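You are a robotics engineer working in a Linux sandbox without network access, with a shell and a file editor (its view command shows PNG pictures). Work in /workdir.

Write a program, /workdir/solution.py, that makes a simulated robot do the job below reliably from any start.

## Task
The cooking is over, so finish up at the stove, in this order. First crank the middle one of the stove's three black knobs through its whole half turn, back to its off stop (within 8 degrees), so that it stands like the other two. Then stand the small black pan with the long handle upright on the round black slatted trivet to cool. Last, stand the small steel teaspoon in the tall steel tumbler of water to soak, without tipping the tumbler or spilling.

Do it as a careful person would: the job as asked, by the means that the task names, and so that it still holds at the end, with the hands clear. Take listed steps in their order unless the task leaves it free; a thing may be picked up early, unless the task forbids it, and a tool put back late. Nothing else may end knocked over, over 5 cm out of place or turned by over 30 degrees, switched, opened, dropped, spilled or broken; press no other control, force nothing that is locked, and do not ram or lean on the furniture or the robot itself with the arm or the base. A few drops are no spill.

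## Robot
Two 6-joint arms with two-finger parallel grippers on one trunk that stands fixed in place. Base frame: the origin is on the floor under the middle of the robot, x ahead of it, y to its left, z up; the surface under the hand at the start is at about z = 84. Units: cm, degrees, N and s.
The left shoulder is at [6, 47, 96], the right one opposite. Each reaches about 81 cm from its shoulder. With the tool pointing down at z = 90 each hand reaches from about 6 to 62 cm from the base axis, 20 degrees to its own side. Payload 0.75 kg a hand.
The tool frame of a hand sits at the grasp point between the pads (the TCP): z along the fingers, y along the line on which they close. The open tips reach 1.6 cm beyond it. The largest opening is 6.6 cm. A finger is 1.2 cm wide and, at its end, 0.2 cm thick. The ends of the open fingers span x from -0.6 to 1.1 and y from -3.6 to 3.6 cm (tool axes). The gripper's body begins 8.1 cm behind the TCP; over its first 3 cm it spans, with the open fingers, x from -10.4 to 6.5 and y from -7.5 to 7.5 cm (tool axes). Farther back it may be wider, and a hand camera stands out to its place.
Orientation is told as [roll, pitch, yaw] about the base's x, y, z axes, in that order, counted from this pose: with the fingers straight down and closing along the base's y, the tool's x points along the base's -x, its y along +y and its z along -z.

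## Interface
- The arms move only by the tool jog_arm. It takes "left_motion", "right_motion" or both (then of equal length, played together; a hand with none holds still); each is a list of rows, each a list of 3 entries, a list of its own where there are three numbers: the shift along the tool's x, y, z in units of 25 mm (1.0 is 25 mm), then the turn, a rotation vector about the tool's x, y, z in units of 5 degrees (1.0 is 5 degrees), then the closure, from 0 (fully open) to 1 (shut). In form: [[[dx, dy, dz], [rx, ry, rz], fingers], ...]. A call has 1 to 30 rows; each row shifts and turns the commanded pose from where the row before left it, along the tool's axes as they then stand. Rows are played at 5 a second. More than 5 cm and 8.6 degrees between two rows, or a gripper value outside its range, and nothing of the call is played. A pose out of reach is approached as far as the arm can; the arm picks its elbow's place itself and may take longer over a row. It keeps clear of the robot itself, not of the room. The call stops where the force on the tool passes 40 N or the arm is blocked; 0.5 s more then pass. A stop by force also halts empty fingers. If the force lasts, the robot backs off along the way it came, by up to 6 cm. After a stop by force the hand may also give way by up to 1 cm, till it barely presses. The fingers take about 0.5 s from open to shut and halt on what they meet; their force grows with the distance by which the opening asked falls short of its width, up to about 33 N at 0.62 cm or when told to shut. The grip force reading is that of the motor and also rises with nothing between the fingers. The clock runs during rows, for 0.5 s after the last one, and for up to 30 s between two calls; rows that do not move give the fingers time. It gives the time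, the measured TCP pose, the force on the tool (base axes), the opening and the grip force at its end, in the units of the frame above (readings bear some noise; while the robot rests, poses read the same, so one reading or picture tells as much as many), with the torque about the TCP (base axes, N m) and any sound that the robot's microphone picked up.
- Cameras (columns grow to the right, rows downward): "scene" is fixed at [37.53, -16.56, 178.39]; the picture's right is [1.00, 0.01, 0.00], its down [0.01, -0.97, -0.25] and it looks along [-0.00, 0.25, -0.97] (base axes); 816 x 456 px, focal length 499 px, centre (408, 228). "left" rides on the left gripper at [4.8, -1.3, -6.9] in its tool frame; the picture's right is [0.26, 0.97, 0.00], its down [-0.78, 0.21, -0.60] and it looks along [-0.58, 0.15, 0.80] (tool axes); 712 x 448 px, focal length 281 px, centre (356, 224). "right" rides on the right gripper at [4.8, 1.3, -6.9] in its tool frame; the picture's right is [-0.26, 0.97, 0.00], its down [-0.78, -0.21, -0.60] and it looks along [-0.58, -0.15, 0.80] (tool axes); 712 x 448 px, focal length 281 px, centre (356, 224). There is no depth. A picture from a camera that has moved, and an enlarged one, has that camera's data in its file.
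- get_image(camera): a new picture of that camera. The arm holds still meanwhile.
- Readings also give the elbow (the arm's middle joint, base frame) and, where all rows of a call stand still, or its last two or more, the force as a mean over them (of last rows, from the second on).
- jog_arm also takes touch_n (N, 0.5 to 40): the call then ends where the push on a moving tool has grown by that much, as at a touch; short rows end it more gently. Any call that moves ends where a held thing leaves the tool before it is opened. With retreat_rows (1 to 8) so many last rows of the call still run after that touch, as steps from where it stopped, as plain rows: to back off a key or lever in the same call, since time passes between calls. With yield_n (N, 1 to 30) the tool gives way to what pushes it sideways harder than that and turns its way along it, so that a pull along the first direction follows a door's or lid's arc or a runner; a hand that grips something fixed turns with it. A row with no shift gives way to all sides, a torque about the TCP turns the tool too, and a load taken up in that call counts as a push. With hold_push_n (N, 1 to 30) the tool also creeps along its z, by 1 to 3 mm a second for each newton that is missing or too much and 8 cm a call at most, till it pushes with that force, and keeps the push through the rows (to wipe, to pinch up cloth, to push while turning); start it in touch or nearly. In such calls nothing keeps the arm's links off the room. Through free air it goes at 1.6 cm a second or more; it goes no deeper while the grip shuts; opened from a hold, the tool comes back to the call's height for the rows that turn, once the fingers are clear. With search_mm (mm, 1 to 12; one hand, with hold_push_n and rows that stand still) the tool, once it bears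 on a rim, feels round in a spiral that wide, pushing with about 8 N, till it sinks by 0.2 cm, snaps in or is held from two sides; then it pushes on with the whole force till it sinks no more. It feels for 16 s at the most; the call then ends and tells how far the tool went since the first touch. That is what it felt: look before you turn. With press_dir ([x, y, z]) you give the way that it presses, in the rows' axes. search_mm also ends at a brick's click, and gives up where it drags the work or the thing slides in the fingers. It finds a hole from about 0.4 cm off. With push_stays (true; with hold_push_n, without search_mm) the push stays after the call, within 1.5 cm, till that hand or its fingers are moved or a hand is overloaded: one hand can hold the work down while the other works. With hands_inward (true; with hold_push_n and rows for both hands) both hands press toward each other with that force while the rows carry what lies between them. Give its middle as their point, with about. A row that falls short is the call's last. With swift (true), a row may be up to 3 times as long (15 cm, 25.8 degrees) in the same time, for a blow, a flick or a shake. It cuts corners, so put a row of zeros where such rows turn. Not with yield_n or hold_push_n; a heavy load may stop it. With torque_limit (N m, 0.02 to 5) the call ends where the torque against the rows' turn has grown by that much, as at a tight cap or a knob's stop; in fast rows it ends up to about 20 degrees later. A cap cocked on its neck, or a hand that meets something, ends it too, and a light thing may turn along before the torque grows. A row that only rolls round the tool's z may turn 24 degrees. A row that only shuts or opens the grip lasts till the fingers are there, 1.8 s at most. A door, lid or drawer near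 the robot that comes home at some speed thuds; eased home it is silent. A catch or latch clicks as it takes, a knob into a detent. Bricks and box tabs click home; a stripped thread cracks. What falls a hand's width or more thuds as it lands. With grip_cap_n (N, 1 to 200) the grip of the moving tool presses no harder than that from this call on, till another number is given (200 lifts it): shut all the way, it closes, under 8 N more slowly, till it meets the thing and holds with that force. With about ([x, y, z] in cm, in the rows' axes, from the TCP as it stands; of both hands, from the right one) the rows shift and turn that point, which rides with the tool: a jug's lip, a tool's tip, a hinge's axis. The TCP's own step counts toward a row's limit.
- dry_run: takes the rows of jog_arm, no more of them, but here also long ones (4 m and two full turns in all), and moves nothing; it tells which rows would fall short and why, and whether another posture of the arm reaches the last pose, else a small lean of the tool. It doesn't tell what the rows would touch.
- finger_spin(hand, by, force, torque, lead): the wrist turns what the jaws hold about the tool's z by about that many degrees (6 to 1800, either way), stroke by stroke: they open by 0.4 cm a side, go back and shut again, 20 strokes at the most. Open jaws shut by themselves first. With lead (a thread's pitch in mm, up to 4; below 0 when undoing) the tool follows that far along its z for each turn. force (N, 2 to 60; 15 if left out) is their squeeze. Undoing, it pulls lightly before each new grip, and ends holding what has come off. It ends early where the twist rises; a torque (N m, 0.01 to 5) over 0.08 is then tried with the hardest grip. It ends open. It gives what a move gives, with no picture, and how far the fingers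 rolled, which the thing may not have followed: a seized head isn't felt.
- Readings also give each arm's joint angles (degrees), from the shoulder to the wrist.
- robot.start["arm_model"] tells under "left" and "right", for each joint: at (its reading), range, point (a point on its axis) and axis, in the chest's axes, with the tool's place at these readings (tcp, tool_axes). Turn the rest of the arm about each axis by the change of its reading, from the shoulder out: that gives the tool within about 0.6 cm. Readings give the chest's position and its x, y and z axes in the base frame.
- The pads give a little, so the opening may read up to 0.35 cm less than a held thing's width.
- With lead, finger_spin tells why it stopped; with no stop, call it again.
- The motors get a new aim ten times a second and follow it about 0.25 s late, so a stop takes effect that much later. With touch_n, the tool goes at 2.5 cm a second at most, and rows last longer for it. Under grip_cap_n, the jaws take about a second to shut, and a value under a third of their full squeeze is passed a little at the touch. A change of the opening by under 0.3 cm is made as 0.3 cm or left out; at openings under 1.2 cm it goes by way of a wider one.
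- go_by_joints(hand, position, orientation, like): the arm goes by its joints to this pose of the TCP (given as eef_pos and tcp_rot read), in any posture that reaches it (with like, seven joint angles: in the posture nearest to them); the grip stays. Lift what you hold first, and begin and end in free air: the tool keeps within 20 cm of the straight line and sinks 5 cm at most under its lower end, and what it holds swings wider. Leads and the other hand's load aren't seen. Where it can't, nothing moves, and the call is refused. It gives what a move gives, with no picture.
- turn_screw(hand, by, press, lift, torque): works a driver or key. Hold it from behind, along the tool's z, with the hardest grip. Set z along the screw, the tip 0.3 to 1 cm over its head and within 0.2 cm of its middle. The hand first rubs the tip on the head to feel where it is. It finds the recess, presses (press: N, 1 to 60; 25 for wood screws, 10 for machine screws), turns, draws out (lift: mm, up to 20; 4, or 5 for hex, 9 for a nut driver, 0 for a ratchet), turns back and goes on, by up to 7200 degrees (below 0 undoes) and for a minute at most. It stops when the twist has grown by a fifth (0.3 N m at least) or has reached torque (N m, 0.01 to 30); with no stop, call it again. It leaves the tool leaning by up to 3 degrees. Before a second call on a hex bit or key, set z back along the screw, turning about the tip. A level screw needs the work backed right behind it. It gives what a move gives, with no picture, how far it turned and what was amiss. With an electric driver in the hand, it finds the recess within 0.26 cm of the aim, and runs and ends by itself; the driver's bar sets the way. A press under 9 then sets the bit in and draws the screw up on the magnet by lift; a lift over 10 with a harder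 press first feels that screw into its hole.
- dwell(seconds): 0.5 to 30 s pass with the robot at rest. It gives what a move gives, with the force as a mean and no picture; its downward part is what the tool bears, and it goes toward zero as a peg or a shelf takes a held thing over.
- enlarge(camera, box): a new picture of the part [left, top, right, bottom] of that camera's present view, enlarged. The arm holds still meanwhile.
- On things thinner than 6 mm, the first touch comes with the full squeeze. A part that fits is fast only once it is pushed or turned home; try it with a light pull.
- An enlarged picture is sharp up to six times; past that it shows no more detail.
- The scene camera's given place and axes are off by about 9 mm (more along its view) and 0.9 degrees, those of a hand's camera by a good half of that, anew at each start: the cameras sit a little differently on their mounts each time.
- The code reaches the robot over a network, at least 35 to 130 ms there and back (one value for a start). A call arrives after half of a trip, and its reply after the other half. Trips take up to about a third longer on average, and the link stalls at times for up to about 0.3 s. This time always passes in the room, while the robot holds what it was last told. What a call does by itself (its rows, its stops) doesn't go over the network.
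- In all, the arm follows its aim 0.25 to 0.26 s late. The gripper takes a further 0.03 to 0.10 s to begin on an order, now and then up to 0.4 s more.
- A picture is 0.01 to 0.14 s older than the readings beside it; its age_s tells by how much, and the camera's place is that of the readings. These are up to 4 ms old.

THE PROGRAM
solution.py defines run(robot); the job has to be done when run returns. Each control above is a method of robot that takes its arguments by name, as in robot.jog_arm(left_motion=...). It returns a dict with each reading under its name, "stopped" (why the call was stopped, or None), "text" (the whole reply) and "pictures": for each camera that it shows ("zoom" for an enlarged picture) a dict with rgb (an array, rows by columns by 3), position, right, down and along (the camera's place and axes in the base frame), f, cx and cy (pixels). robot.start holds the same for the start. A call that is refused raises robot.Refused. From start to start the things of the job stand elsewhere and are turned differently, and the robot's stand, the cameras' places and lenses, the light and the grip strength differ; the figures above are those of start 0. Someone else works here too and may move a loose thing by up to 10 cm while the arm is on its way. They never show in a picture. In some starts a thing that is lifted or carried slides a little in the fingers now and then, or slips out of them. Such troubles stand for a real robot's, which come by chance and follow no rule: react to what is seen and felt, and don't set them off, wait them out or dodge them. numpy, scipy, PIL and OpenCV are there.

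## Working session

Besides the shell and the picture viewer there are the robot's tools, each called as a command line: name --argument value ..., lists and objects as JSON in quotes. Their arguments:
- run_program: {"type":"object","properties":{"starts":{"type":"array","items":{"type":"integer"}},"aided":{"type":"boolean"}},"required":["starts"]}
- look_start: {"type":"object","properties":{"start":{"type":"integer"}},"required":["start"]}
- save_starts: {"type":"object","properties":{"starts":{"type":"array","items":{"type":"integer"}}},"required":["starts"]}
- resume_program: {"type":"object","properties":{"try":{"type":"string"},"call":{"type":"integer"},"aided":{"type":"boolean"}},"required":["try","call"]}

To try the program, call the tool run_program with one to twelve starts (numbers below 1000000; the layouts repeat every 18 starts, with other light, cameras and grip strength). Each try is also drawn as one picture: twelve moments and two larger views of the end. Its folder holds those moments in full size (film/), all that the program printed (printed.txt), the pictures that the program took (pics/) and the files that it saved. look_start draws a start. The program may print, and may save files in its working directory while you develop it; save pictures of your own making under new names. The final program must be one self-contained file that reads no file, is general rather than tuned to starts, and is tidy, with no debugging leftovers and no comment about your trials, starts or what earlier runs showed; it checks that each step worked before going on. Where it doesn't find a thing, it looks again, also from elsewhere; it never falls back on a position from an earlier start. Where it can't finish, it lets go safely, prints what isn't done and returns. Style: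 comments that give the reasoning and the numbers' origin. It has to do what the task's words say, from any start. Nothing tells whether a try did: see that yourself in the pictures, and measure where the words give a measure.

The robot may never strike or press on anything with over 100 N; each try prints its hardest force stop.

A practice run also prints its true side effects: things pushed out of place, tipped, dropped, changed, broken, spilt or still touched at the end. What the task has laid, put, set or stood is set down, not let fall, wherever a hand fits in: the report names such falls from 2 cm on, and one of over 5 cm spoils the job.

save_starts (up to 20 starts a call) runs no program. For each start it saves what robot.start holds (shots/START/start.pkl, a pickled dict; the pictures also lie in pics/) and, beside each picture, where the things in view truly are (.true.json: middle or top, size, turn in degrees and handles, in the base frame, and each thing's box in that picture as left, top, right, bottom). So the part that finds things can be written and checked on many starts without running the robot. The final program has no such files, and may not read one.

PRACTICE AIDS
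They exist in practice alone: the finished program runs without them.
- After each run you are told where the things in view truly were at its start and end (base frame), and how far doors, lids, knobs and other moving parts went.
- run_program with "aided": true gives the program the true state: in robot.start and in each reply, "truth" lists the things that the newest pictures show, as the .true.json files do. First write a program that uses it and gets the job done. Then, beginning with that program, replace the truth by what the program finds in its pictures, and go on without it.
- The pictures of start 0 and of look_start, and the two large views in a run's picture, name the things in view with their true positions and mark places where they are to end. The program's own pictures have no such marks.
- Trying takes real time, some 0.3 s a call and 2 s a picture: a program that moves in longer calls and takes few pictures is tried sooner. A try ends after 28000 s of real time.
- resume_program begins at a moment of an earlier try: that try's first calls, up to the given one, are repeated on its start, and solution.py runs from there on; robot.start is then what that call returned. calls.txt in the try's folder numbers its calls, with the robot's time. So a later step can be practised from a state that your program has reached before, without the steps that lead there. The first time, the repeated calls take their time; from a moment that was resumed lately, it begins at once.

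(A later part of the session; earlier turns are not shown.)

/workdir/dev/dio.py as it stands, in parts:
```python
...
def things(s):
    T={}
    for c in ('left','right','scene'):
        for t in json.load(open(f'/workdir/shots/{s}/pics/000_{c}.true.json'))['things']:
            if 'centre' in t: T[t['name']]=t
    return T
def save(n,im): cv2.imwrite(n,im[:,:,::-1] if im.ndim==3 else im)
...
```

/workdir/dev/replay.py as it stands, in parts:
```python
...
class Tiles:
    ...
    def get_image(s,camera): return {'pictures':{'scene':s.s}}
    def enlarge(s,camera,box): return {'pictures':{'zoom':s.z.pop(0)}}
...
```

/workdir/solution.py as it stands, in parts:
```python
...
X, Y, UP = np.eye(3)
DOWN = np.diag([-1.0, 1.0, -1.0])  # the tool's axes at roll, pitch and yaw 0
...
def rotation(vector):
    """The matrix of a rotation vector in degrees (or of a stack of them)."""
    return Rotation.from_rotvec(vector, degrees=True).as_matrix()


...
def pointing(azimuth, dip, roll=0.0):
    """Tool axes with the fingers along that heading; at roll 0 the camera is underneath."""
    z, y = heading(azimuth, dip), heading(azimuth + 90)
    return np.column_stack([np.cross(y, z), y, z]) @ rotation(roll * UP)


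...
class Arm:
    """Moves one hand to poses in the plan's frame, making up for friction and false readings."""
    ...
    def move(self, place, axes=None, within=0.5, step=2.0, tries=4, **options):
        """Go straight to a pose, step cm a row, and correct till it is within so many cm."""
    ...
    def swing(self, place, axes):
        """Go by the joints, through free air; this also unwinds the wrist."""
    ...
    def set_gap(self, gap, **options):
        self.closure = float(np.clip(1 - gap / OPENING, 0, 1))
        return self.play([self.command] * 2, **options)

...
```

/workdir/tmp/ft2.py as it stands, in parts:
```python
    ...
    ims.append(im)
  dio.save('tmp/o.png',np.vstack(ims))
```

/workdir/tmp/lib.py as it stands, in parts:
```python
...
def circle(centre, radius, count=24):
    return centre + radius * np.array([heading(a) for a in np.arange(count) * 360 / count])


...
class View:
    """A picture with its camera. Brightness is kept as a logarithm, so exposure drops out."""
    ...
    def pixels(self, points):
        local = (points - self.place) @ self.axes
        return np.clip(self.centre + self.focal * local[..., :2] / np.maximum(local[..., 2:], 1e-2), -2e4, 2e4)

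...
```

```bash
cd /workdir && cat src/f_things.py src/h_knob.py dev/x2.py dev/dbg.py dev/build.sh
```

```text
# ------------------------------------------------------------------------- seeing the things

def strokes(points):
    """A line through these points as short strokes: the middle and the direction of each."""
    points = np.array(points, float)
    return np.stack([(points[1:] + points[:-1]) / 2, np.diff(points, axis=0)], 1)


def ring(radius, height, count=48):
    return strokes(circle(height * UP, radius, count)[np.r_[:count, 0]])


def both_sides(profile, count):
    """The two edges of a handle along x, from rows of (x, half width, height)."""
    along = np.linspace(profile[0][0], profile[-1][0], count + 1)
    edge = np.column_stack([np.interp(along, [row[0] for row in profile], column) for column in np.transpose(profile)])
    return np.concatenate([strokes(edge), strokes(edge * [1, -1, 1])])


# Outlines in parts, which count alike, about the point where the thing stands on the counter.
PAN_RADIUS, PAN_HEIGHT, PAN_LENGTH = 6.5, 4.3, 18.2  # the last from the bowl's middle to the handle's end
PAN = [ring(PAN_RADIUS, PAN_HEIGHT), ring(4.3, 0.3)]
PAN_HANDLE = [both_sides([(7, 0.3, 4.3), (9.6, 0.3, 4.9)], 6), both_sides([(10, 0.7, 5.0), (17, 0.7, 6.0)], 14)]
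TRIVET_RADIUS, TRIVET_HEIGHT = 8.95, 1.8
TRIVET = [ring(TRIVET_RADIUS, TRIVET_HEIGHT - 0.3, 64), ring(8.24, TRIVET_HEIGHT, 64)]
TUMBLER_RADIUS, TUMBLER_HEIGHT, TUMBLER_FLOOR = 3.8, 10.4, 0.4
TUMBLER = [ring(TUMBLER_RADIUS - 0.05, TUMBLER_HEIGHT)]
# The spoon's point is where it is gripped, 3.8 cm from the handle's end: the last 3 cm lie too
# flat on the counter, and the rest of its length must reach the tumbler's floor.
SPOON_END, SPOON_BOWL, SPOON_TIP, SPOON_GRIP_HEIGHT = -3.8, 7.95, 10.2, 0.55
SPOON = [both_sides([(-3.5, 0.44, 0.15), (-1.8, 0.42, 0.2), (0, 0.36, 0.55), (3, 0.26, 1.2), (5.3, 0.22, 1.4)], 22),
         ring(1, 1.05, 32) * [2.25, 1.43, 1] + [[SPOON_BOWL, 0, 0], [0, 0, 0]],
         strokes([(-3.55, 0.42, 0.15), (SPOON_END, 0.15, 0.15), (SPOON_END, -0.15, 0.15), (-3.55, -0.42, 0.15)])[[0, 1, 1, 2]]]


class Thing:
    """A thing's place and axes, and how well its outline fits there."""

    def __init__(self, place, axes=np.eye(3), fit=0.0):
        self.place, self.axes, self.fit = np.array(place, float), axes, fit
        self.azimuth = azimuth_of(axes[:, 0])

    def at(self, points):
        return self.place + np.array(points, float) @ self.axes.T

    def carried(self, old, new):
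        """Where it gets when the hand that holds it goes from the pose old to new."""
        turn = new[1] @ old[1].T
        return Thing(new[0] + turn @ (self.place - old[0]), turn @ self.axes)

    def drum(self, radius, height):
        """Points round it, if it is round."""
        return self.at(np.vstack([circle(0 * UP, radius), circle(height * UP, radius)]))


def edge_field(grey, seen, sigma):
    """Edges as complex numbers of twice their normal's angle, so that both flanks of a line
    agree and clutter cancels. Strength saturates at a step of about a fifth in brightness."""
    grey = blur(grey, sigma)
    slope = (cv2.Sobel(grey, -1, 1, 0) + 1j * cv2.Sobel(grey, -1, 0, 1)) * sigma / 8
    field = slope ** 2 / (np.abs(slope) ** 2 + 0.04 ** 2) * cv2.erode(seen.astype(np.uint8), np.ones((5, 5)))
    return np.dstack([field.real, field.imag]).astype(np.float32)


def candidates(view, outline, azimuths, count):
    """The likeliest poses on the whole counter, from the view laid flat at the outline's height."""
    cell, height = 0.15, outline[0][:, 0, 2].mean()
    grid = plane_grid(Plan.BOX, COUNTER + height, cell)
    field = blur(edge_field(*view.sample(grid), 1.0), 1.3)[::2, ::2]
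    rows, columns = field.shape[:2]
    field = np.pad(field, ((50, 50), (50, 50), (0, 0)))
    scores = np.zeros((len(azimuths), rows, columns), np.float32)
    for score, azimuth in zip(scores, azimuths):
        for part in (part for part in outline if abs(part[:, 0, 2].mean() - height) < 1):
            for point, direction in part @ rotation(azimuth * UP).T:
                i, j = np.round(point[:2] / (2 * cell)).astype(int) + 50
                angle = np.radians(-2 * azimuth_of(direction))
                score += field[i:i + rows, j:j + columns] @ np.float32([np.cos(angle), np.sin(angle)]) / len(part) ** 0.5
    best, found = scores.max(0), []
    for _ in range(count):
        i, j = np.unravel_index(best.argmax(), best.shape)
        found.append(Thing(grid[2 * i, 2 * j] - height * UP, rotation(azimuths[scores[:, i, j].argmax()] * UP)))
        best[max(i - 5, 0):i + 6, max(j - 5, 0):j + 6] = -1e3
    return found


def outline_fits(view, field, outline, places, axes):
    """For many poses: how well the outline's strokes lie on edges, from 0 to 1. A part that is
    more than half hidden loses by that, so that nothing is found behind the fingers."""
    turns, fits = axes.transpose(0, 2, 1), []
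    for part in outline:
        points = places[:, None] + part[:, 0] @ turns
        pixels = view.pixels(points)
        along = (view.pixels(points + 0.1 * part[:, 1] @ turns) - pixels) @ [1, 1j]
        edges, seen = (cv2.remap(image, pixels.astype(np.float32), None, cv2.INTER_LINEAR) for image in (field, view.clear))
        agreement = -(edges @ [1, -1j] * along ** 2).real / (np.abs(along) ** 2 + 1e-9)
        fits.append(np.sum(agreement * seen, 1) / np.maximum(seen.sum(1), 0.45 * len(part)))
    return np.average(fits, 0, np.sqrt([len(part) for part in outline]))


def settle(view, outline, guess, shifts, turns=(0, 0, 0), pivot=(0, 0, 0)):
    """The pose near guess at which the outline fits the view best. It is sought by about so many
    cm along the thing's own axes, and by so many degrees about them at its point pivot."""
    scale = view.focal / np.linalg.norm(guess.place - view.place)  # pixels for a cm
    field = edge_field(view.grey, view.clear > 0, np.clip(scale / 14, 0.8, 2))
    reach = scale * max(*shifts, max(turns) / 8)  # a degree moves a point 7 cm out by an eighth of a cm

    def poses(changes):
        axes = guess.axes @ rotation(changes[:, 3:])
        return guess.at(changes[:, :3] + pivot) - axes @ pivot, axes

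    def score(changes, index):
        return outline_fits(view, blur(field, max(0.3 * reach * 0.65 ** index, 0.5)), outline, *poses(changes))

    places, axes = poses(climb(score, np.zeros(6), [*shifts, *turns], 500, 12)[None])
    return Thing(places[0], axes[0], outline_fits(view, field, outline, places, axes)[0])


def find(view, outline, least, azimuths=(0,)):
    """The best fit on the whole counter, or None if it is under least."""
    turns = (0, 0, 2 if len(azimuths) > 1 else 0)
    found = [settle(view, outline, guess, (0.3, 0.3, 0), turns) for guess in candidates(view, outline, azimuths, 8)]
    log("find", [(thing.place[:2], thing.fit) for thing in sorted(found, key=lambda t: -t.fit)[:2]])
    best = max(found, key=lambda thing: thing.fit)
    return best if best.fit > least else None


def with_handle(view, pan):
    """The pan, turned to where its handle fits best."""
    axes = pan.axes @ rotation(np.outer(np.arange(0, 360, 0.5), UP))
    fits = outline_fits(view, edge_field(view.grey, view.clear > 0, 1.0), PAN_HANDLE, np.tile(pan.place, (len(axes), 1)), axes)
    log("handle", azimuth_of(axes[fits.argmax(), :, 0]), fits.max(), np.roll(fits, -fits.argmax())[30:-30].max())
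    return Thing(pan.place, axes[fits.argmax()], pan.fit)
# ---------------------------------------------------------------------------- step 1: the knob

def knob_pose(knob, slant, phase, depth):
    """The hand before the knob: fingertips depth behind the wing's front, rolled by phase.

    slant is the fingers' azimuth off the knob's axis and their dip. The hand cannot lie along
    the axis, as that is nearer to the counter than the gripper is thick; so it turns the knob
    like a universal joint, its pads kept along a line that turns about the knob's axis.
    """
    axis, z = heading(knob.azimuth), heading(knob.azimuth + slant[0], slant[1])
    y = unit(np.cross(rotation(phase * axis) @ UP, z))
    touch = knob.front + (depth - 0.7 * z @ axis) * axis  # the pads bear about 0.7 cm behind the tips
    return touch - (TIP - 0.7) * z, np.column_stack([np.cross(y, z), y, z])


def stroke_range(arm):
    """The phases between which the pads lie within some 20 degrees of flat; beyond, they bind."""
    return (-65, 38) if arm.side == "left" else (-38, 65)


def knob_slant(arm, knob):
    """The least slant at which the arm can make a stroke, or None. At a dip of 26 the gripper's
    body, 7.5 cm thick from 8.1 cm behind the TCP on, passes 2 cm over the counter."""
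    def worst_strain(slant):
        return max(arm.strain(*knob_pose(knob, slant, phase, depth))
                   for phase, depth in itertools.product(stroke_range(arm), (-2.0, 1.9)))

    slants = itertools.product(np.arange(0, -23, -2) * SIDES[arm.side], (26, 28, 30, 33))
    best = min(slants, key=lambda slant: max(worst_strain(slant), 0.5) + np.hypot(*slant) / 20)
    return best if worst_strain(best) < 1.1 else None


def inspect_knob(kitchen, arm, knob):
    """Measure the knob from close by, where all three marks show past the open fingers."""
    arm.set_gap(OPENING)
    for back, above, azimuth in ((7.5, 4.8, -8), (10.5, 7.5, -8), (9.0, 6.0, 0), (13.0, 9.0, -14)):
        place = knob.front - back * heading(knob.azimuth) + above * UP
        arm.move(place, pointing(knob.azimuth + azimuth * SIDES[arm.side], 32), within=0.8)
        seen = find_knob(arm.look(kitchen.plan))
        log("inspect TRUE", (truth(arm.reply, "middle gas knob") or {}).get("now"))
        if seen and np.linalg.norm(seen.front - knob.front) < 2:
            return seen
    raise Trouble("the knobs' marks cannot be seen")


def knob_stroke(arm, knob, slant):
    """Take the wing by its faces or by its ends, whichever lies right, and turn it some way."""
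    lowest, highest = stroke_range(arm)
    first = (-knob.left - lowest) % 90 + lowest
    by_ends = round((first + knob.left) / 90) % 2 == 0
    last = min(highest, first + knob.left + 12)  # 12 degrees over the stop take up the play; the light grip gives
    # The wing is 4.1 by 1.75 cm and stands 2.2 cm out of a round boss as wide as it is long. Its
    # ends are rounded and need a deep grip; on its faces the fingers have to stop short of the boss.
    gap, width, depth = (6.0, 4.1, 2.4) if by_ends else (4.0, 1.75, 1.3)
    arm.set_gap(gap)
    arm.move(*knob_pose(knob, slant, first, -2.5), within=0.4)
    arm.move(*knob_pose(knob, slant, first, -0.4), within=0.3, step=0.8)
    arm.move(*knob_pose(knob, slant, first, depth), step=0.4, tries=1, free=False)
    arm.set_gap(0, grip_cap_n=14)
    log("stroke", first, last, by_ends, slant, "gap", arm.gap, arm.reading["left_gripper_force"])
    if width - 0.5 < arm.gap < width + 1.1:
        for _ in range(3):  # only the wrist rolls, so that the stiff joints do not strain against the knob
            place, axes = arm.pose()
            roll = rotation_vector(axes.T @ knob_pose(knob, slant, last, depth)[1]) * UP
            if arm.move(place, axes @ rotation(roll), step=1, tries=1, free=False):
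                break
        log("turned", arm.gap, "F", arm.reading["left_ft_force"], "T", arm.reading["left_torque"], "TRUE", (truth(arm.reading, "middle gas knob") or {}).get("now"))
    arm.set_gap(gap)
    arm.move(arm.pose()[0] - (depth + 2.5) * heading(knob.azimuth), step=0.8, tries=1, free=False)


def turn_knob_off(kitchen):
    # Look toward the back of the counter from points along it, with the hand of that side.
    for y, ahead in ((15, 52), (-15, 52), (35, 52), (-35, 52), (12, 57), (-12, 57)):
        arm = kitchen.ready(kitchen.arms["left" if y > 0 else "right"])
        arm.move(np.array([ahead, y, COUNTER + 16]), pointing(-10 * np.sign(y), 38), within=2)
        knob = find_knob(arm.look(kitchen.plan))
        slant = knob and knob_slant(arm, knob)
        if slant:
            break
        arm.move(arm.pose()[0] + 7 * UP, within=2)
    else:
        raise Trouble("no knob within reach is to be seen")
    for _ in range(10):  # a half turn takes three strokes
        knob = inspect_knob(kitchen, arm, knob)
        if knob.left < 3:  # well within the 8 degrees allowed
            return
        knob_stroke(arm, knob, slant)
    raise Trouble(f"the knob is still {knob.left:.0f} degrees from its stop")




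class Kitchen:
    def __init__(s, robot):
        s.robot = robot; s.arms = {h: Arm(robot, h) for h in SIDES}
        for a in s.arms.values(): s.park(a)
        s.plan = Plan(scene_view(robot))
    def park(s, a): a.swing(np.array([16, 20 * SIDES[a.side], 108.]), DOWN)
    def ready(s, a):
        a.set_gap(6.6)
        for dip in (12, 4, 20):
            if a.seat is None: a.swing(np.array([48, 20 * SIDES[a.side], 106.]), pointing(0, dip)); a.find_fingers()
        return a
def run(robot):
    K = Kitchen(robot); L, R = K.arms['left'], K.arms['right']
    try: turn_knob_off(K)
    except Trouble as e: print('TROUBLE', e)
    L.move(L.pose()[0] + [-6, 0, 10], within=3); K.park(L); K.ready(R); K.park(R)


np.set_printoptions(precision=2, suppress=True, linewidth=250, legacy='1.25')
import sys as _s
LOG=_s.stdout if __name__=='lib' else open('log.txt','w')
def log(*a):
    def f(x):
        if isinstance(x,(float,np.floating)): return '%.2f'%x
        if isinstance(x,np.ndarray): return '['+' '.join('%.2f'%v for v in x.ravel())+']'
        if isinstance(x,(tuple,list)): return '('+' '.join(f(v) for v in x)+')'
        return str(x)
    print(*[f(x) for x in a],file=LOG,flush=True)
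def truth(r,name):
    t=r.get('truth') or []
    t=t['things'] if isinstance(t,dict) else t
    return ([x for x in t if x['name']==name and 'centre' in x]+[None])[0]
def lagrec(side,*a):
    if __name__!='lib':
        import json; print(json.dumps([side]+[x.tolist() if isinstance(x,np.ndarray) else x for x in a]),file=open('lag.txt','a'))
#!/bin/bash
# build.sh out [extra dev files]
out=$1; shift; cd /workdir; cat src/[a-z]_*.py dev/dbg.py "$@" > $out
```

```bash
cd /workdir && cat src/e_knobfind.py; cat dev/replay.py dev/dio.py tmp/t1.py tmp/ft.py; ls runs; cat shots/0/*.true.json | head -c 3000; ls shots/0 shots/0/*
```

```text
# -------------------------------------------------------------------------- seeing the knobs

KNOB_HEIGHT = COUNTER + 4.9
KNOB_PITCH = 11.05                    # from one knob to the next
MARK_RADIUS, MARK_LENGTH = 1.24, 0.8  # the white mark on the front of each knob's flat wing


class Knob:
    """The middle knob: where its axis leaves the wing's front, that axis' azimuth, and the angle
    that is left to the off stop (clockwise; the mark goes from the left over the top)."""

    def __init__(self, front, azimuth, left):
        self.front, self.azimuth, self.left = front, azimuth, left


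def bright_bars(view):
    """Small white bars on a dark ground: their middles and half lengths in pixels, and their light."""
    grey = np.exp(blur(view.grey, 0.6))
    ground = cv2.morphologyEx(grey, cv2.MORPH_OPEN, np.ones((11, 11)))
    light, peak = grey - ground, cv2.dilate(grey, np.ones((9, 9)))
    bright = (light > 0.45 * (peak - ground)) & (peak > 2 * ground + 15) & (view.clear > 0)
    count, labels, boxes, _ = cv2.connectedComponentsWithStats(bright.astype(np.uint8))
    bars = []
    for label in range(1, count):
        left, top, width, height, area = boxes[label]
        if 6 <= area <= 400:
            rows, columns = np.nonzero(labels[top:top + height, left:left + width] == label)
            pixels, weights = np.column_stack([columns + left, rows + top]), light[rows + top, columns + left].clip(1)
            (narrow, wide), directions = np.linalg.eigh(np.cov(pixels.T, aweights=weights, bias=True))
            if wide > 2.5 * narrow and area > 0.7 * 12 * np.sqrt(wide * max(narrow, 0)):  # slim and solid, unlike letters
                bars.append([*np.average(pixels, 0, weights), *directions[:, 1] * np.sqrt(3 * wide), weights.max()])
    return np.reshape(bars, (-1, 5))


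def find_knob(view):
    """Fit the three marks in a hand camera's view; None unless all three fit.

    Black knobs on a black panel show nothing else well. The outer two marks give the row's
    place, and the middle one's step out of their line gives its angle to a degree or two.
    Glints and lettering fail on their length, direction or light.
    """
    def misfit(state, seen):
        axes = rotation(state[3] * UP) @ rotation(state[4] * X)
        pointers = np.array([-Y, rotation(-state[5] * X) @ -Y, -Y]) @ axes.T
        middles = state[:3] + np.outer([-KNOB_PITCH, 0, KNOB_PITCH], axes[:, 1]) + MARK_RADIUS * pointers
        pixels = view.pixels(middles)
        halves = view.pixels(middles + pointers * MARK_LENGTH / 2) - pixels
        along = np.abs(np.sum(seen[:, 2:4] * halves, 1)) / np.sum(halves ** 2, 1) - 1
        across = (seen[:, 2] * halves[:, 1] - seen[:, 3] * halves[:, 0]) / np.sum(halves ** 2, 1)
        dimmer = np.log(seen[:, 4] / seen[:, 4].max())
        priors = [(state[2] - KNOB_HEIGHT) / 0.4, state[3] / 4, state[4] / 0.6]
        return np.concatenate([along / 0.15, across / 0.15, dimmer / 0.3, priors, (pixels - seen[:, :2]).ravel() / 0.6])

    bars, fits = bright_bars(view), []
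    rays = np.array([view.ray(bar[:2]) for bar in bars])
    for i, j in itertools.permutations(range(len(bars)), 2):
        if not 15 < azimuth_of(rays[j]) - azimuth_of(rays[i]) < 130:
            continue
        depths = np.linalg.solve(np.column_stack([-rays[i, :2], rays[j, :2]]), [0, 2 * KNOB_PITCH])
        outer = view.place + depths[:, None] * rays[[i, j]]
        if depths.min() < 5 or np.abs(outer[:, 2] - KNOB_HEIGHT).max() > 1.8:
            continue
        front = outer.mean(0) + MARK_RADIUS * Y
        if np.abs(misfit(np.r_[front, 0, 0, 0], bars[[i, i, j]])[[0, 2, 3, 5, 6, 8]]).max() > 4:
            continue
        for k in np.flatnonzero(np.linalg.norm(np.cross(rays, front - view.place), axis=1) < MARK_RADIUS + 1.5):
            seen = bars[[i, k, j]]
            state = min((np.r_[front, 0, 0, left] for left in range(0, 181, 20)), key=lambda s: np.abs(misfit(s, seen)).sum())
            fits.append(least_squares(misfit, state, args=(seen,), x_scale=[1, 1, 1, 3, 3, 30], max_nfev=15))
    fits = sorted((fit for fit in fits if -12 < fit.x[5] < 192), key=lambda fit: fit.cost)
    log("knob", len(bars), len(fits), [(f.cost, f.x) for f in fits[:2]])
    if fits and fits[0].cost < 6:
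        return Knob(fits[0].x[:3], fits[0].x[3], fits[0].x[5])
    return None


"""views of a run, posed as in its log"""
import sys,glob,re,os; sys.path[:0]=['dev','tmp']
import lib; from lib import *; import dio; from t1 import Fake,fake
def nums(s): return np.array([float(x) for x in re.findall(r'-?\d+\.?\d*',s)])
def looks(run):
    """(file, side, view, following lines)"""
    L=open(run+'/log.txt').read().split('\n'); out=[]
    files={h:sorted(glob.glob(run+f'/pics/*_{h}.png'))[1:] for h in SIDES}; cs={}
    for i,l in enumerate(L):
        w=l.split()
        if len(w)>1 and w[1] in('fingers','look'):
            h=w[0]; f=files[h].pop(0)
            if w[1]=='fingers': cs[h]=nums(l); continue
            n=nums(l[l.index('shift'):]); A=Arm(Fake(fake(dio.loadpic(f),h,6.59)),h)
            A.shift,A.tilt,A.roll=n[:3],rotation(n[3:6]),rotation(n[6]*UP); e=cs[h]; A.seat=A.given_seat[0]+e[:3],rotation(e[3:6] if len(e)>6 else np.zeros(3))@A.given_seat[1]
            out.append((f,h,A.picture(),L[i+1:i+3],A))
    return out
class Tiles:
    def __init__(s,run,k):
        z=sorted(glob.glob(run+'/pics/*_zoom.png'))[4*k:4*k+4]; s.z=[dio.loadpic(f) for f in z]
        s.s=dio.loadpic([f for f in sorted(glob.glob(run+'/pics/*_scene.png')) if f<z[0]][-1])
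    def get_image(s,camera): return {'pictures':{'scene':s.s}}
    def enlarge(s,camera,box): return {'pictures':{'zoom':s.z.pop(0)}}
def scene(run,k=0): return scene_view(Tiles(run,k))
def top(v,box,z,cell,gamma=.7):
    P=plane_grid(box,z,cell); im=cv2.remap(v.rgb,v.pixels(P).astype(np.float32),None,cv2.INTER_LINEAR)
    return (255*(im.clip(0,255)/255)**gamma).astype(np.uint8)[::-1,::-1].copy()
import json,pickle,glob,os,numpy as np,cv2
def loadpic(png):
    d=json.load(open(png[:-4]+'.json'))
    for k in ('position','right','down','along'): d[k]=np.array(d[k],float)
    d['rgb']=cv2.imread(png)[:,:,::-1].copy(); return d
def start(s): return pickle.load(open(f'/workdir/shots/{s}/start.pkl','rb'))
def things(s):
    T={}
    for c in ('left','right','scene'):
        for t in json.load(open(f'/workdir/shots/{s}/pics/000_{c}.true.json'))['things']:
            if 'centre' in t: T[t['name']]=t
    return T
def save(n,im): cv2.imwrite(n,im[:,:,::-1] if im.ndim==3 else im)
def project(pic,P):
    d=np.asarray(P,float)-pic['position']; z=d@pic['along']
    return np.stack([pic['cx']+pic['f']*(d@pic['right'])/z,pic['cy']+pic['f']*(d@pic['down'])/z],-1)
def ortho(pic,z,res,x0,x1,y0,y1,grid=0,gamma=1):
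    X,Y=np.meshgrid(np.arange(x1,x0,-res),np.arange(y1,y0,-res),indexing='ij')
    P=np.stack([X,Y,X*0+z],-1); uv=project(pic,P).astype(np.float32)
    uv[(P-pic['position'])@pic['along']<1]=-10
    im=cv2.remap(pic['rgb'],uv[...,0]-.5,uv[...,1]-.5,cv2.INTER_CUBIC)
    im=(255*(im/255.)**gamma).astype(np.uint8)
    if grid:
        for x in np.arange(np.ceil(x0/grid)*grid,x1,grid):
            for y in np.arange(np.ceil(y0/grid)*grid,y1,grid): cv2.circle(im,(int(round((y1-y)/res)),int(round((x1-x)/res))),1,(255,255,0),-1)
            cv2.putText(im,'%g'%x,(0,int((x1-x)/res)),0,0.4,(255,0,0),1)
        for y in np.arange(np.ceil(y0/grid)*grid,y1,grid): cv2.putText(im,'%g'%y,(int((y1-y)/res)-5,10),0,0.35,(255,0,0),1)
    return im
import sys,time; sys.path[:0]=['dev','tmp']
from lib import *; import dio, pickle
class Fake:
    def __init__(s,st): s.start=st
    def get_image(s,camera): return s.start
def fake(pic,h,gap):
    M={'left':(np.array([4.78,-1.3,-6.93]),np.array([[.256,-.776,-.577],[.967,.205,.153],[0,-.597,.802]])),'right':(np.array([4.8,1.3,-6.89]),np.array([[-.256,-.776,-.577],[.967,-.205,-.153],[0,-.597,.802]]))}[h]
    R=Rotation.from_matrix(np.column_stack([pic['right'],pic['down'],pic['along']])@M[1].T).as_matrix(); p=pic['position']-R@M[0]
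    return {h+'_eef_pos':p,h+'_tcp_rot':Rotation.from_matrix(R@DOWN).as_euler('xyz',degrees=True),h+'_finger_gap':gap,'pictures':{h:pic},'t':0}
if __name__=='__main__':
    for f,h in (('005_start0/pics/005_left','left'),('005_start0/pics/020_right','right'),('006_start3/pics/014_left','left'),('006_start3/pics/020_left','left')):
        A=Arm(Fake(fake(dio.loadpic('runs/'+f+'.png'),h,6.59)),h); t=time.time(); A.find_fingers(); print(time.time()-t)
    D='runs/006_start3/pics/'
    plan=Plan([View(dio.loadpic(D+'00%d_zoom.png'%i)) for i in (4,5,6,7)])
    for n,gap in ((20,6.6),(22,6.6),(24,6.6),(28,6.6),(32,6.6),(38,6.6),(40,1.4),(44,1.4),(47,1.4),(49,1.4),(58,4.6),(60,4.6),(66,3.3),(69,3.3),(75,3.3),(83,0),(85,0),(92,0),(95,0),(100,0),(102,0),(105,2.6),(107,2.6)):
        A.robot.start=fake(dio.loadpic(D+'%03d_left.png'%n),'left',gap); t=time.time(); A.look(plan); print(n,round(time.time()-t,1),end=' ')
import sys,time; sys.path[:0]=['dev','tmp']
from replay import *
import builtins
def lg(*a):
    if a[0]=='find': print('%s %.2f/%.2f'%(a[1][0][0].round(1),a[1][0][1],a[1][1][1]),end=' ')
    if a[0]=='handle': print('h %.0f %.2f/%.2f'%a[1:],end=' ')
lib.log=lg
for r in sorted(glob.glob('runs/012_*')):
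    v=scene(r,1); print(r[9:].ljust(8),end=''); pan=with_handle(v,find(v,PAN,.4)); v.hide(pan.drum(6.8,4.3)); tr=find(v,TRIVET,.3); v.hide(tr.drum(9,1.8)); tu=find(v,TUMBLER,.4); v.hide(tu.drum(3.8,10.4)); sp=find(v,SPOON,.4,range(0,360,5)); print()
    L=looks(r); LL=[x[2] for x in L if x[1]=='left'][-4:]; R=[x[2] for x in L if x[1]=='right'][-1]
    o=[]
    for n,vv,ol,t,tn in (('pan',LL[0],PAN,pan,0),('pan',LL[1],PAN,pan,0),('tr',LL[0],TRIVET,tr,0),('sp',LL[2],SPOON,sp,3),('sp',LL[3],SPOON,sp,3),('tu',R,TUMBLER,tu,0)):
        f=settle(vv,ol,t,(.5,.5,0),(0,0,tn)); g=settle(vv,ol,Thing(t.place+[4,-2,0],t.axes),(.5,.5,0),(0,0,tn)); o.append('%s %s %.2f/%.2f'%(n,(f.place-t.place)[:2].round(1),f.fit,g.fit))
    print('      ',*o)
002_start17
003_start17
004_start14
005_start0
006_start3
007_start3
008_start3
009_start1
009_start9
010_start0
010_start2
011_start0
011_start2
012_start1
012_start10
012_start12
012_start14
012_start4
012_start5
012_start7
012_start8
013_start3
013_start4
014_start5
015_start11
015_start14
015_start16
015_start4
015_start5
015_start8
016_start4
017_start4
018_start16
019_start5
shots/0/start.pkl

shots/0:
pics
start.pkl

shots/0/pics:
000_left.json
000_left.png
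000_left.true.json
000_right.json
000_right.png
000_right.true.json
000_scene.json
000_scene.png
000_scene.true.jsoncat: 'shots/0/*.true.json': No such file or directory
```

View /workdir/start0/pics/000_scene.png

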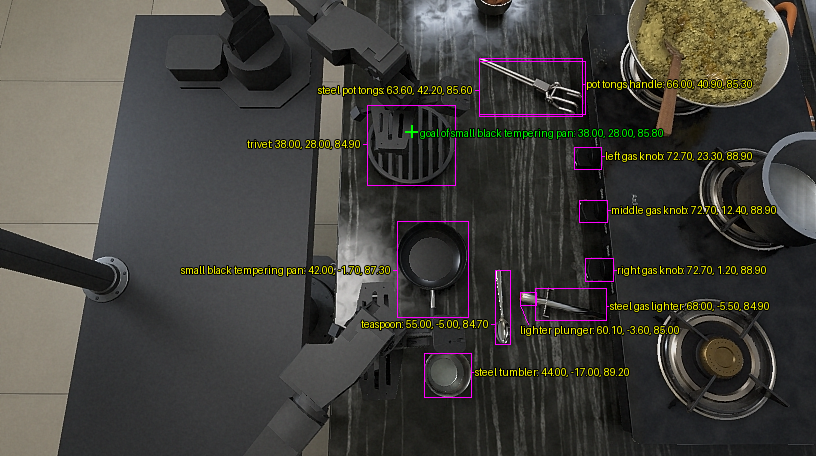

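```bash
cd /workdir && python3 -c "
import json
d=json.load(open('shots/0/pics/000_scene.true.json'))
print(d.keys())
for t in d['things']: print({k:v for k,v in t.items() if k!='box'})
"; cat dev/e6.py; cat runs/015_start4/log.txt | cut -c1-220 | head -60
```

```text
dict_keys(['time_s', 'things'])
{'name': 'middle gas knob', 'centre': [72.7, 12.4, 88.9], 'handles': [[71.4, 12.4, 88.9]], 'moves': 'turns', 'axis': [-1.0, 0.0, 0.0], 'pivot': [74.4, 12.4, 88.9], 'now': 180.0, 'shut_open': [0.0, 180.0]}
{'name': 'small black tempering pan', 'centre': [42.0, -1.7, 87.3], 'size': [24.7, 12.9, 6.7], 'yaw': -90.0, 'tilt': 0, 'foot_top_z': [84.0, 90.7]}
{'name': 'trivet', 'top': [38.0, 28.0, 85.8], 'size': [12.2, 12.2], 'yaw': -90.0}
{'name': 'teaspoon', 'centre': [55.0, -5.0, 84.7], 'size': [14.0, 2.9, 1.4], 'yaw': -90.0, 'tilt': 0, 'foot_top_z': [84.0, 85.4], 'handles': [[55.0, -3.1, 84.7]]}
{'name': 'steel tumbler', 'centre': [44.0, -17.0, 89.2], 'size': [7.7, 7.5, 10.4], 'yaw': -90.0, 'tilt': 0, 'foot_top_z': [84.0, 94.4]}
{'name': 'trivet', 'centre': [38.0, 28.0, 84.9], 'size': [18.0, 18.0, 1.8], 'yaw': -90.0, 'tilt': 0, 'foot_top_z': [84.0, 85.8]}
{'name': 'lighter plunger', 'centre': [60.1, -3.6, 85.0], 'moves': 'slides', 'axis': [0.97, -0.24, -0.02], 'now': -0.0, 'shut_open': [0.0, 1.4]}
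{'name': 'kitchen scale', 'centre': [40.0, -42.0, 84.9], 'size': [17.0, 22.0, 1.8], 'yaw': -86.0, 'tilt': 0, 'foot_top_z': [84.0, 85.8]}
{'name': 'steel gas lighter', 'centre': [68.0, -5.5, 84.9], 'size': [13.2, 5.5, 2.0], 'yaw': 166.0, 'tilt': 1, 'foot_top_z': [83.8, 86.0]}
{'name': 'left gas knob', 'centre': [72.7, 23.3, 88.9], 'handles': [[71.4, 23.3, 88.9]], 'moves': 'turns', 'axis': [-1.0, 0.0, 0.0], 'pivot': [74.4, 23.3, 88.9], 'now': -0.0, 'shut_open': [0.0, 180.0]}
{'name': 'pot tongs handle', 'centre': [66.0, 40.9, 85.3], 'handles': [[57.6, 45.6, 85.4]], 'moves': 'turns', 'axis': [0.48, 0.88, 0.0], 'pivot': [68.1, 39.7, 85.3], 'now': -6.0, 'shut_open': [-6.0, 35.0]}
{'name': 'steel pot tongs', 'centre': [63.6, 42.2, 85.6], 'size': [24.3, 5.0, 3.6], 'yaw': 151.0, 'tilt': 1, 'foot_top_z': [83.7, 87.6]}
{'name': 'tall steel besan tin lid', 'centre': [65.0, -40.0, 96.5], 'size': [12.7, 12.4, 1.6], 'yaw': -90.0, 'tilt': 0, 'foot_top_z': [95.7, 97.3]}
{'name': 'tall steel besan tin', 'centre': [65.0, -40.0, 90.5], 'size': [12.0, 11.9, 13.0], 'yaw': -90.0, 'tilt': 0, 'foot_top_z': [84.0, 97.0]}
{'name': 'right gas knob', 'centre': [72.7, 1.2, 88.9], 'handles': [[71.4, 1.2, 88.9]], 'moves': 'turns', 'axis': [-1.0, 0.0, 0.0], 'pivot': [74.4, 1.2, 88.9], 'now': -0.0, 'shut_open': [0.0, 180.0]}
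def run(robot):
    np.set_printoptions(precision=2,suppress=True)
    A=Arm(robot,'left'); B=Arm(robot,'right'); log=[]
    def T(n):
        t=truth(A.r,n); return np.array(t['centre']),t
    def rec(tag): log.append((tag,ik('left',A.p,A.R)[0],ik('left',*pose(A.r,'left'))[0],A.r['left_joint angles'],A.r['left_ft_force'],A.r['t']))
    def settle(p,R,n=3):
        for i in range(n):
            m,M=pose(A.r,'left'); A.go(A.p+p-m,R@M.T@A.R); rec('settle')
    def rep(tag):
        p,R=pose(A.r,'left'); t=T('small black tempering pan')[1]
        print(f"{tag:6s}",p,'err',p-A.p,'pan',t['centre'],t['yaw'],t['tilt'],t['foot_top_z'],A.r['left_finger_gap'],A.r['left_gripper_force'])
    B.go([16,-20,108],DOWN); robot.get_image(camera='scene')
    rng=np.random.default_rng(0)
    for tag,p,R in (('a',[38,20,102],rot([1,0,0],-20)@DOWN),('b',[62,14,100],frame(direction(-10,30),[0,1,0]))):
        travel(A,np.array(p,float),R); q0=ik('left',A.p,A.R)[0]; rec('tr')
        for i in range(10):
            q=q0+rng.uniform(-1,1,6)*(3 if i<14 else 1); A.go(*fk('left',q)); rec(tag)
        for i in range(3): A.grip(0); rec('wait')
    A.go([50,14,104])
    def trial(tag,gp,R,op=0.3):
        A.g=op; travel(A,gp+[0,0,11],R); robot.get_image(camera='scene'); A.grip(op); d=T('small black tempering pan')[0]-pan; d[2]=0; gp=gp+d
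        settle(gp-4*R[:,2],R,2); settle(gp,R,2); A.grip(1); rep(tag); robot.get_image(camera='left')
        settle(gp+[0,1,2],R,2); settle(gp+[0,1,5],R,2); rep('up5'); robot.get_image(camera='left'); A.r=robot.dwell(seconds=5); rep('dwell')
        settle(gp+[0,1,0.2],R,2); A.grip(op); A.go(A.p-4*R[:,2]+[0,0,1]); A.go(A.p+[0,0,8])
    pan,_=T('small black tempering pan')
    R=rot([0,1,0],-10)@rot([1,0,0],-28)@frame([0,0,-1],[1,0,0]); trial('deep',pan+[0,-4.8,1.5]+1.8*R[:,2],R,0.45)
    pan,_=T('small black tempering pan')
    R=rot([0,1,0],-25)@rot([1,0,0],-5)@frame([0,0,-1],[-1,0,0]); trial('neck',pan+[0,-1.9,0.7]+1.0*R[:,2],R,0.45)
    pan,_=T('small black tempering pan'); c=pan+[0,5.9,0]; c[2]=84
    o=direction(110,0); R=frame(-o*np.sin(0.3)-UP*np.cos(0.3),o); print(ik('left',c+o*5.9+[0,0,3],R)); trial('rim',c+o*5.9+[0,0,3.0],R,0.45)
    pickle.dump(log,open('log.pkl','wb'))
left swing 1.40 [16.00 20.00 108.00] [0.24 -0.22 -0.08] None (69.40 -12.50 0.00 100.00 0.00 93.10 69.40)
right swing 2.80 [16.00 -20.00 108.00] [0.18 0.28 -0.14] None (69.60 -12.40 0.00 100.00 -0.10 93.10 69.70)
left swing 7.00 [48.00 20.00 106.00] [-0.16 0.01 1.09] None (50.40 5.10 0.00 113.40 -99.20 49.80 119.00)
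left fingers [-0.98 0.57 0.62] [1.02]
left  move [52.00 15.00 100.00] miss [0.00 0.15 -0.10] [0.12 0.30 -0.06] sag [0.15 0.07 -0.13 -0.36 0.15 0.33] F (2.30 -1.20 -1.90)
left look 9.50 fix ([0.15 0.94 0.86] [0.50 -1.13 -4.09]) shift [0.15 0.94 0.86] tilt [-1.88 -0.63 -2.21] roll 3.07 (160 0.41 84)
knob 52 7 ((1.32 [71.17 14.68 88.94 -1.12 0.02 179.62]) (18.64 [75.53 16.48 89.64 -3.62 0.01 5.38]))
left  move [63.67 14.83 93.74] miss [0.07 -0.02 0.13] [-0.14 -0.39 -0.26] sag [0.11 0.04 -0.06 0.08 0.09 -0.21] F (6.20 -3.80 -0.90)
left look 14.20 fix ([-0.21 -0.30 -0.23] [0.02 0.56 -0.53]) shift [-0.06 0.63 0.63] tilt [-1.79 -0.08 -2.78] roll 2.97 (80 0.18 19)
knob 33 168 ((2.06 [71.13 14.67 89.02 -1.03 0.00 179.73]) (9.31 [72.04 16.56 89.62 2.12 0.74 -4.28]))
inspect TRUE 180.00
left  move [67.29 14.93 89.47] miss [-0.27 -0.06 -0.18] [-0.05 0.42 0.39] sag [-0.01 0.15 -0.34 -0.12 -0.04 0.09] F (-5.10 3.80 -0.60)
left  move [69.39 14.89 89.47] miss [0.06 0.04 -0.09] [-0.24 0.12 -0.07] sag [-0.02 0.01 -0.14 -0.29 -0.23 0.22] F (-8.80 7.00 0.60)
left  move [71.49 14.85 89.47] miss [-0.01 0.03 -0.18] [0.06 0.20 -0.07] sag [-0.02 0.01 -0.14 -0.29 -0.23 0.22] F (-8.10 6.00 -0.60)
stroke 0.27 38 True (-14 30) gap 4.30 10.40
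left  move [71.54 15.04 89.33] miss [0.09 0.25 0.04] [-0.29 0.20 -0.72] sag [-0.02 0.01 -0.14 -0.29 -0.23 0.22] F (-10.40 6.40 0.70)
turned 4.60 F (-10.40 6.40 0.70) T (-0.25 -0.41 -0.02) TRUE 143.20
left  move [67.50 15.17 89.53] miss [-0.12 -0.13 0.01] [0.16 -0.29 0.13] sag [-0.02 0.01 -0.14 -0.29 -0.23 0.22] F (-2.30 0.80 0.50)
left  move [63.63 14.80 93.82] miss [0.17 -0.09 0.08] [0.21 -0.44 -0.40] sag [0.02 -0.10 0.01 0.09 -0.04 -0.31] F (11.40 -7.60 -1.80)
left look 35.90 fix None shift [-0.06 0.63 0.63] tilt [-1.79 -0.08 -2.78] roll 2.97 (70 0.14 12)
knob 39 151 ((2.32 [71.13 14.67 89.01 -0.97 -0.02 143.56]) (19.99 [72.61 15.29 89.46 0.34 -0.17 -8.35]))
inspect TRUE 143.10
left  move [67.29 14.93 89.46] miss [-0.12 -0.05 -0.02] [0.22 -0.05 -0.21] sag [-0.05 -0.02 -0.26 0.96 0.02 -1.35] F (7.00 -3.00 -2.30)
left  move [69.39 14.89 89.46] miss [-0.08 0.04 -0.22] [-0.28 0.13 0.38] sag [-0.05 -0.05 -0.36 0.80 0.01 -1.00] F (0.40 -1.40 -0.50)
left  move [71.09 14.86 89.46] miss [-0.03 -0.04 -0.01] [-0.21 0.33 -0.09] sag [-0.05 -0.05 -0.36 0.80 0.01 -1.00] F (0.40 0.10 -2.20)
stroke -53.56 38 False (-14 30) gap 2.14 8.20
left  move [71.03 14.91 89.42] miss [-0.01 0.17 -0.07] [0.08 0.38 -0.66] sag [-0.05 -0.05 -0.36 0.80 0.01 -1.00] F (4.00 -4.50 0.60)
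turned 2.42 F (4.00 -4.50 0.60) T (-0.07 0.22 0.41) TRUE 60.00
left  move [67.05 14.77 89.38] miss [0.09 -0.05 0.15] [0.03 -0.18 0.03] sag [-0.05 -0.05 -0.36 0.80 0.01 -1.00] F (4.50 -4.10 -2.20)
left  move [63.63 14.80 93.81] miss [0.11 0.03 0.08] [0.20 0.17 -0.39] sag [0.07 -0.06 -0.18 0.25 0.12 -0.63] F (-4.00 4.50 -1.40)
left look 63.40 fix None shift [-0.06 0.63 0.63] tilt [-1.79 -0.08 -2.78] roll 2.97 (76 0.15 13)
knob 30 102 ((2.34 [71.12 14.70 89.01 -1.25 -0.09 59.44]) (22.93 [74.98 13.73 89.91 -10.76 0.18 148.53]))
inspect TRUE 59.30
left  move [67.29 14.97 89.46] miss [-0.06 -0.09 -0.14] [-0.35 0.02 0.08] sag [-0.01 -0.16 -0.03 -0.38 -0.07 -0.02] F (-5.00 3.80 -0.90)
left  move [69.38 14.92 89.46] miss [-0.02 0.08 0.08] [-0.09 -0.18 0.19] sag [-0.02 -0.08 -0.10 -0.31 -0.20 0.04] F (3.10 -1.30 -3.30)
left  move [71.48 14.88 89.46] miss [0.02 -0.01 0.28] [0.25 -0.14 -0.25] sag [-0.02 -0.08 -0.10 -0.31 -0.20 0.04] F (-5.00 4.10 0.40)
stroke -59.44 12.00 True (-14 30) gap 4.39 8.70
left  move [71.50 14.97 89.58] miss [-0.08 0.04 -0.17] [-0.16 0.37 -1.42] sag [-0.02 -0.08 -0.10 -0.31 -0.20 0.04] F (-2.70 1.20 -0.30)
turned 4.65 F (-2.70 1.20 -0.30) T (-0.48 0.21 0.16) TRUE -0.00
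left  move [67.23 15.08 89.42] miss [0.03 -0.16 0.04] [0.45 -0.45 0.30] sag [-0.02 -0.08 -0.10 -0.31 -0.20 0.04] F (6.00 -4.40 -1.90)
left  move [63.63 14.86 93.81] miss [0.27 -0.19 0.16] [0.28 -0.43 0.01] sag [0.02 -0.31 0.37 -0.26 -0.05 0.13] F (5.70 -3.80 -1.00)
left look 87.60 fix None shift [-0.06 0.63 0.63] tilt [-1.79 -0.08 -2.78] roll 2.97 (66 0.14 9)
knob 38 80 ((2.54 [71.15 14.71 89.04 -1.25 -0.11 0.19]) (16.24 [72.62 15.68 89.46 -3.69 -1.18 -4.81]))
inspect TRUE -0.00
left  move [57.87 14.67 103.99] miss [-0.04 -0.12 0.07] [0.21 -0.10 -0.03] sag [-0.03 -0.28 0.37 -0.26 0.03 0.10] F (5.70 -7.10 1.30)
left swing 93.40 [16.00 20.00 108.00] [0.35 -0.40 -0.20] None (70.10 -10.20 0.00 99.10 -0.70 93.00 76.00)
right swing 97.10 [48.00 -20.00 106.00] [-0.12 -0.05 1.01] None (50.30 5.20 0.00 113.60 -99.70 49.80 119.40)
right fingers [0.41 0.37 -0.34] [1.00]
right swing 100.20 [16.00 -20.00 108.00] [0.19 0.07 -0.68] None (69.40 -12.60 0.00 101.20 -0.10 92.50 69.80)
```

```bash
cd /workdir && cat > dev/x5.py <<'E'


def run(robot):
    L, R = Arm(robot, 'left'), Arm(robot, 'right')
    import pickle; out = []
    R.swing(np.array([36, -18, 104.]), DOWN)
    L.swing(np.array([36, 12, 112.]), pointing(-90, 36))
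    for yaw, gap in ((0, 6.6), (0, 2.5), (90, 2.5), (90, 6.6), (45, 2.5)):
        R.set_gap(gap)
        R.move(np.array([36, -18, 104.]), rotation(yaw * UP) @ DOWN)
        out.append((robot.get_image(camera='left')['pictures']['left'], R.read, R.gap))
    for dip in (0,):
        R.move(np.array([40, -14, 112.]), pointing(45, 0))
        out.append((robot.enlarge(camera='scene', box=[300, 200, 516, 400])['pictures']['zoom'], R.read, R.gap))
    pickle.dump(out, open('hand.pkl', 'wb'))
E
dev/build.sh solution.py dev/x5.py; python3 -c "
import sys; sys.path[:0]=['dev']; import dio
for s in (0,1,14): print(s, dio.things(s)['teaspoon']['centre'], dio.things(s).get('steel tumbler',{}).get('centre'))"
```

```text
0 [55.0, -5.0, 84.7] [44.0, -17.0, 89.2]
1 [55.0, 0.0, 84.7] [44.0, -12.0, 89.2]
14 [60.0, 0.0, 84.7] [49.0, -12.0, 89.2]
```

run_program --starts '[0]' --aided true

```text
start 0: the program ran to its end; ended at 29 s after 22 calls; force stops 0; side effects: none; picture: runs/020_start0/film.png
truly, at the start (base frame, cm): middle gas knob middle [72.7, 12.4, 88.9], turned to 180.0 degrees (shut 0.0, open 180.0); small black tempering pan middle [42.0, -1.7, 87.3], turned -90.0 degrees; trivet top [38.0, 28.0, 85.8], turned -90.0 degrees; teaspoon middle [55.0, -5.0, 84.7], turned -90.0 degrees; steel tumbler middle [44.0, -17.0, 89.2], turned -90.0 degrees; trivet middle [38.0, 28.0, 84.9], turned -90.0 degrees; lighter plunger middle [60.1, -3.6, 85.0], slid to -0.0 (shut 0.0, open 1.4); kitchen scale middle [40.0, -42.0, 84.9], turned -86.0 degrees; steel gas lighter middle [68.0, -5.5, 84.9], turned 166.0 degrees; left gas knob middle [72.7, 23.3, 88.9], turned to -0.0 degrees (shut 0.0, open 180.0); pot tongs handle middle [66.0, 40.9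, 85.3], turned to -6.0 degrees (shut -6.0, open 35.0); steel pot tongs middle [63.6, 42.2, 85.6], turned 151.0 degrees; tall steel besan tin lid middle [65.0, -40.0, 96.5], turned -90.0 degrees; tall steel besan tin middle [65.0, -40.0, 90.5], turned -90.0 degrees; right gas knob middle [72.7, 1.2, 88.9], turned to -0.0 degrees (shut 0.0, open 180.0)
truly, at the end (base frame, cm): middle gas knob middle [72.7, 12.4, 88.9], turned to 180.0 degrees (shut 0.0, open 180.0); small black tempering pan middle [42.0, -1.7, 87.3], turned -90.0 degrees; trivet top [38.0, 28.0, 85.8], turned -90.0 degrees; teaspoon middle [55.0, -5.0, 84.7], turned -90.0 degrees; steel tumbler middle [44.0, -17.0, 89.2], turned -90.0 degrees; trivet middle [38.0, 28.0, 84.9], turned -90.0 degrees; kitchen scale middle [40.0, -42.0, 84.9], turned -86.0 degrees; lighter plunger middle [60.1, -3.6, 85.0], slid to -0.0 (shut 0.0, open 1.4); tall steel besan tin lid middle [65.0, -40.0, 96.5], turned -90.0 degrees; steel gas lighter middle [68.0, -5.5, 84.9], turned 166.0 degrees; tall steel besan tin middle [65.0, -40.0, 90.5], turned -90.0 degrees; right gas knob middle [72.7, 1.2, 88.9], turned to -0.0 degrees (shut 0.0, open 180.0); left gas knob middle [72.7, 23.3, 88.9], turned to -0.0 degrees (shut 0.0, open 180.0)
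truly, parts that move: middle gas knob turns from 0 (shut) to 180 (open) degrees: 180 at the start, 180 to 180 on the way, 180 at the end; lighter plunger slides from 0 (shut) to 14 (open) mm: -0 at the start, -0 to -0 on the way, -0 at the end; left gas knob turns from 0 (shut) to 180 (open) degrees: -0 at the start, -0 to -0 on the way, -0 at the end; pot tongs handle turns from -6 (shut) to 35 (open) degrees: -6 at the start, -6 to -6 on the way, -6 at the end; right gas knob turns from 0 (shut) to 180 (open) degrees: -0 at the start, -0 to -0 on the way, -0 at the end
```

```bash
cd /workdir
cat > tmp/hand.py <<'E'
import sys,pickle; sys.path[:0]=['dev','tmp']
from lib import *; import dio
out=pickle.load(open('runs/020_start0/hand.pkl','rb')); ims=[]
for (pic,(p,R),gap),plane in zip(out,('xz','xz','yz','yz',None,'yz')):
    v=View(pic)
    if plane is None: im=cv2.resize(pic['rgb'],(760,560))
    else:
        a=R[:,0] if plane=='xz' else R[:,1]
        U,Z=np.meshgrid(np.arange(-19,19,.05),np.arange(-24,4,.05))
        P=p+U[...,None]*a+Z[...,None]*R[:,2]
        im=cv2.remap(v.rgb,v.pixels(P).astype(np.float32),None,cv2.INTER_LINEAR); im=(255*(im.clip(0,255)/255)**.6).astype(np.uint8)
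        for u in range(-18,19,2):
            cv2.putText(im,str(u),(int((u+19)*20)-8,12),0,.4,(255,0,0))
            for z in range(-22,4,2): cv2.circle(im,(int((u+19)*20),int((z+24)*20)),1,(255,255,0),-1)
        for z in range(-22,4,2): cv2.putText(im,str(z),(0,int((z+24)*20)+4),0,.4,(255,0,0))
        cv2.putText(im,plane+' %.1f'%gap,(40,40),0,.7,(0,255,0),2)
    ims.append(im)
dio.save('tmp/o.png',np.vstack([np.hstack(ims[i:i+2]) for i in (0,2,4)]))
E
dev/build.sh tmp/lib.py; python3 tmp/hand.py
```

```text
(no output)
```

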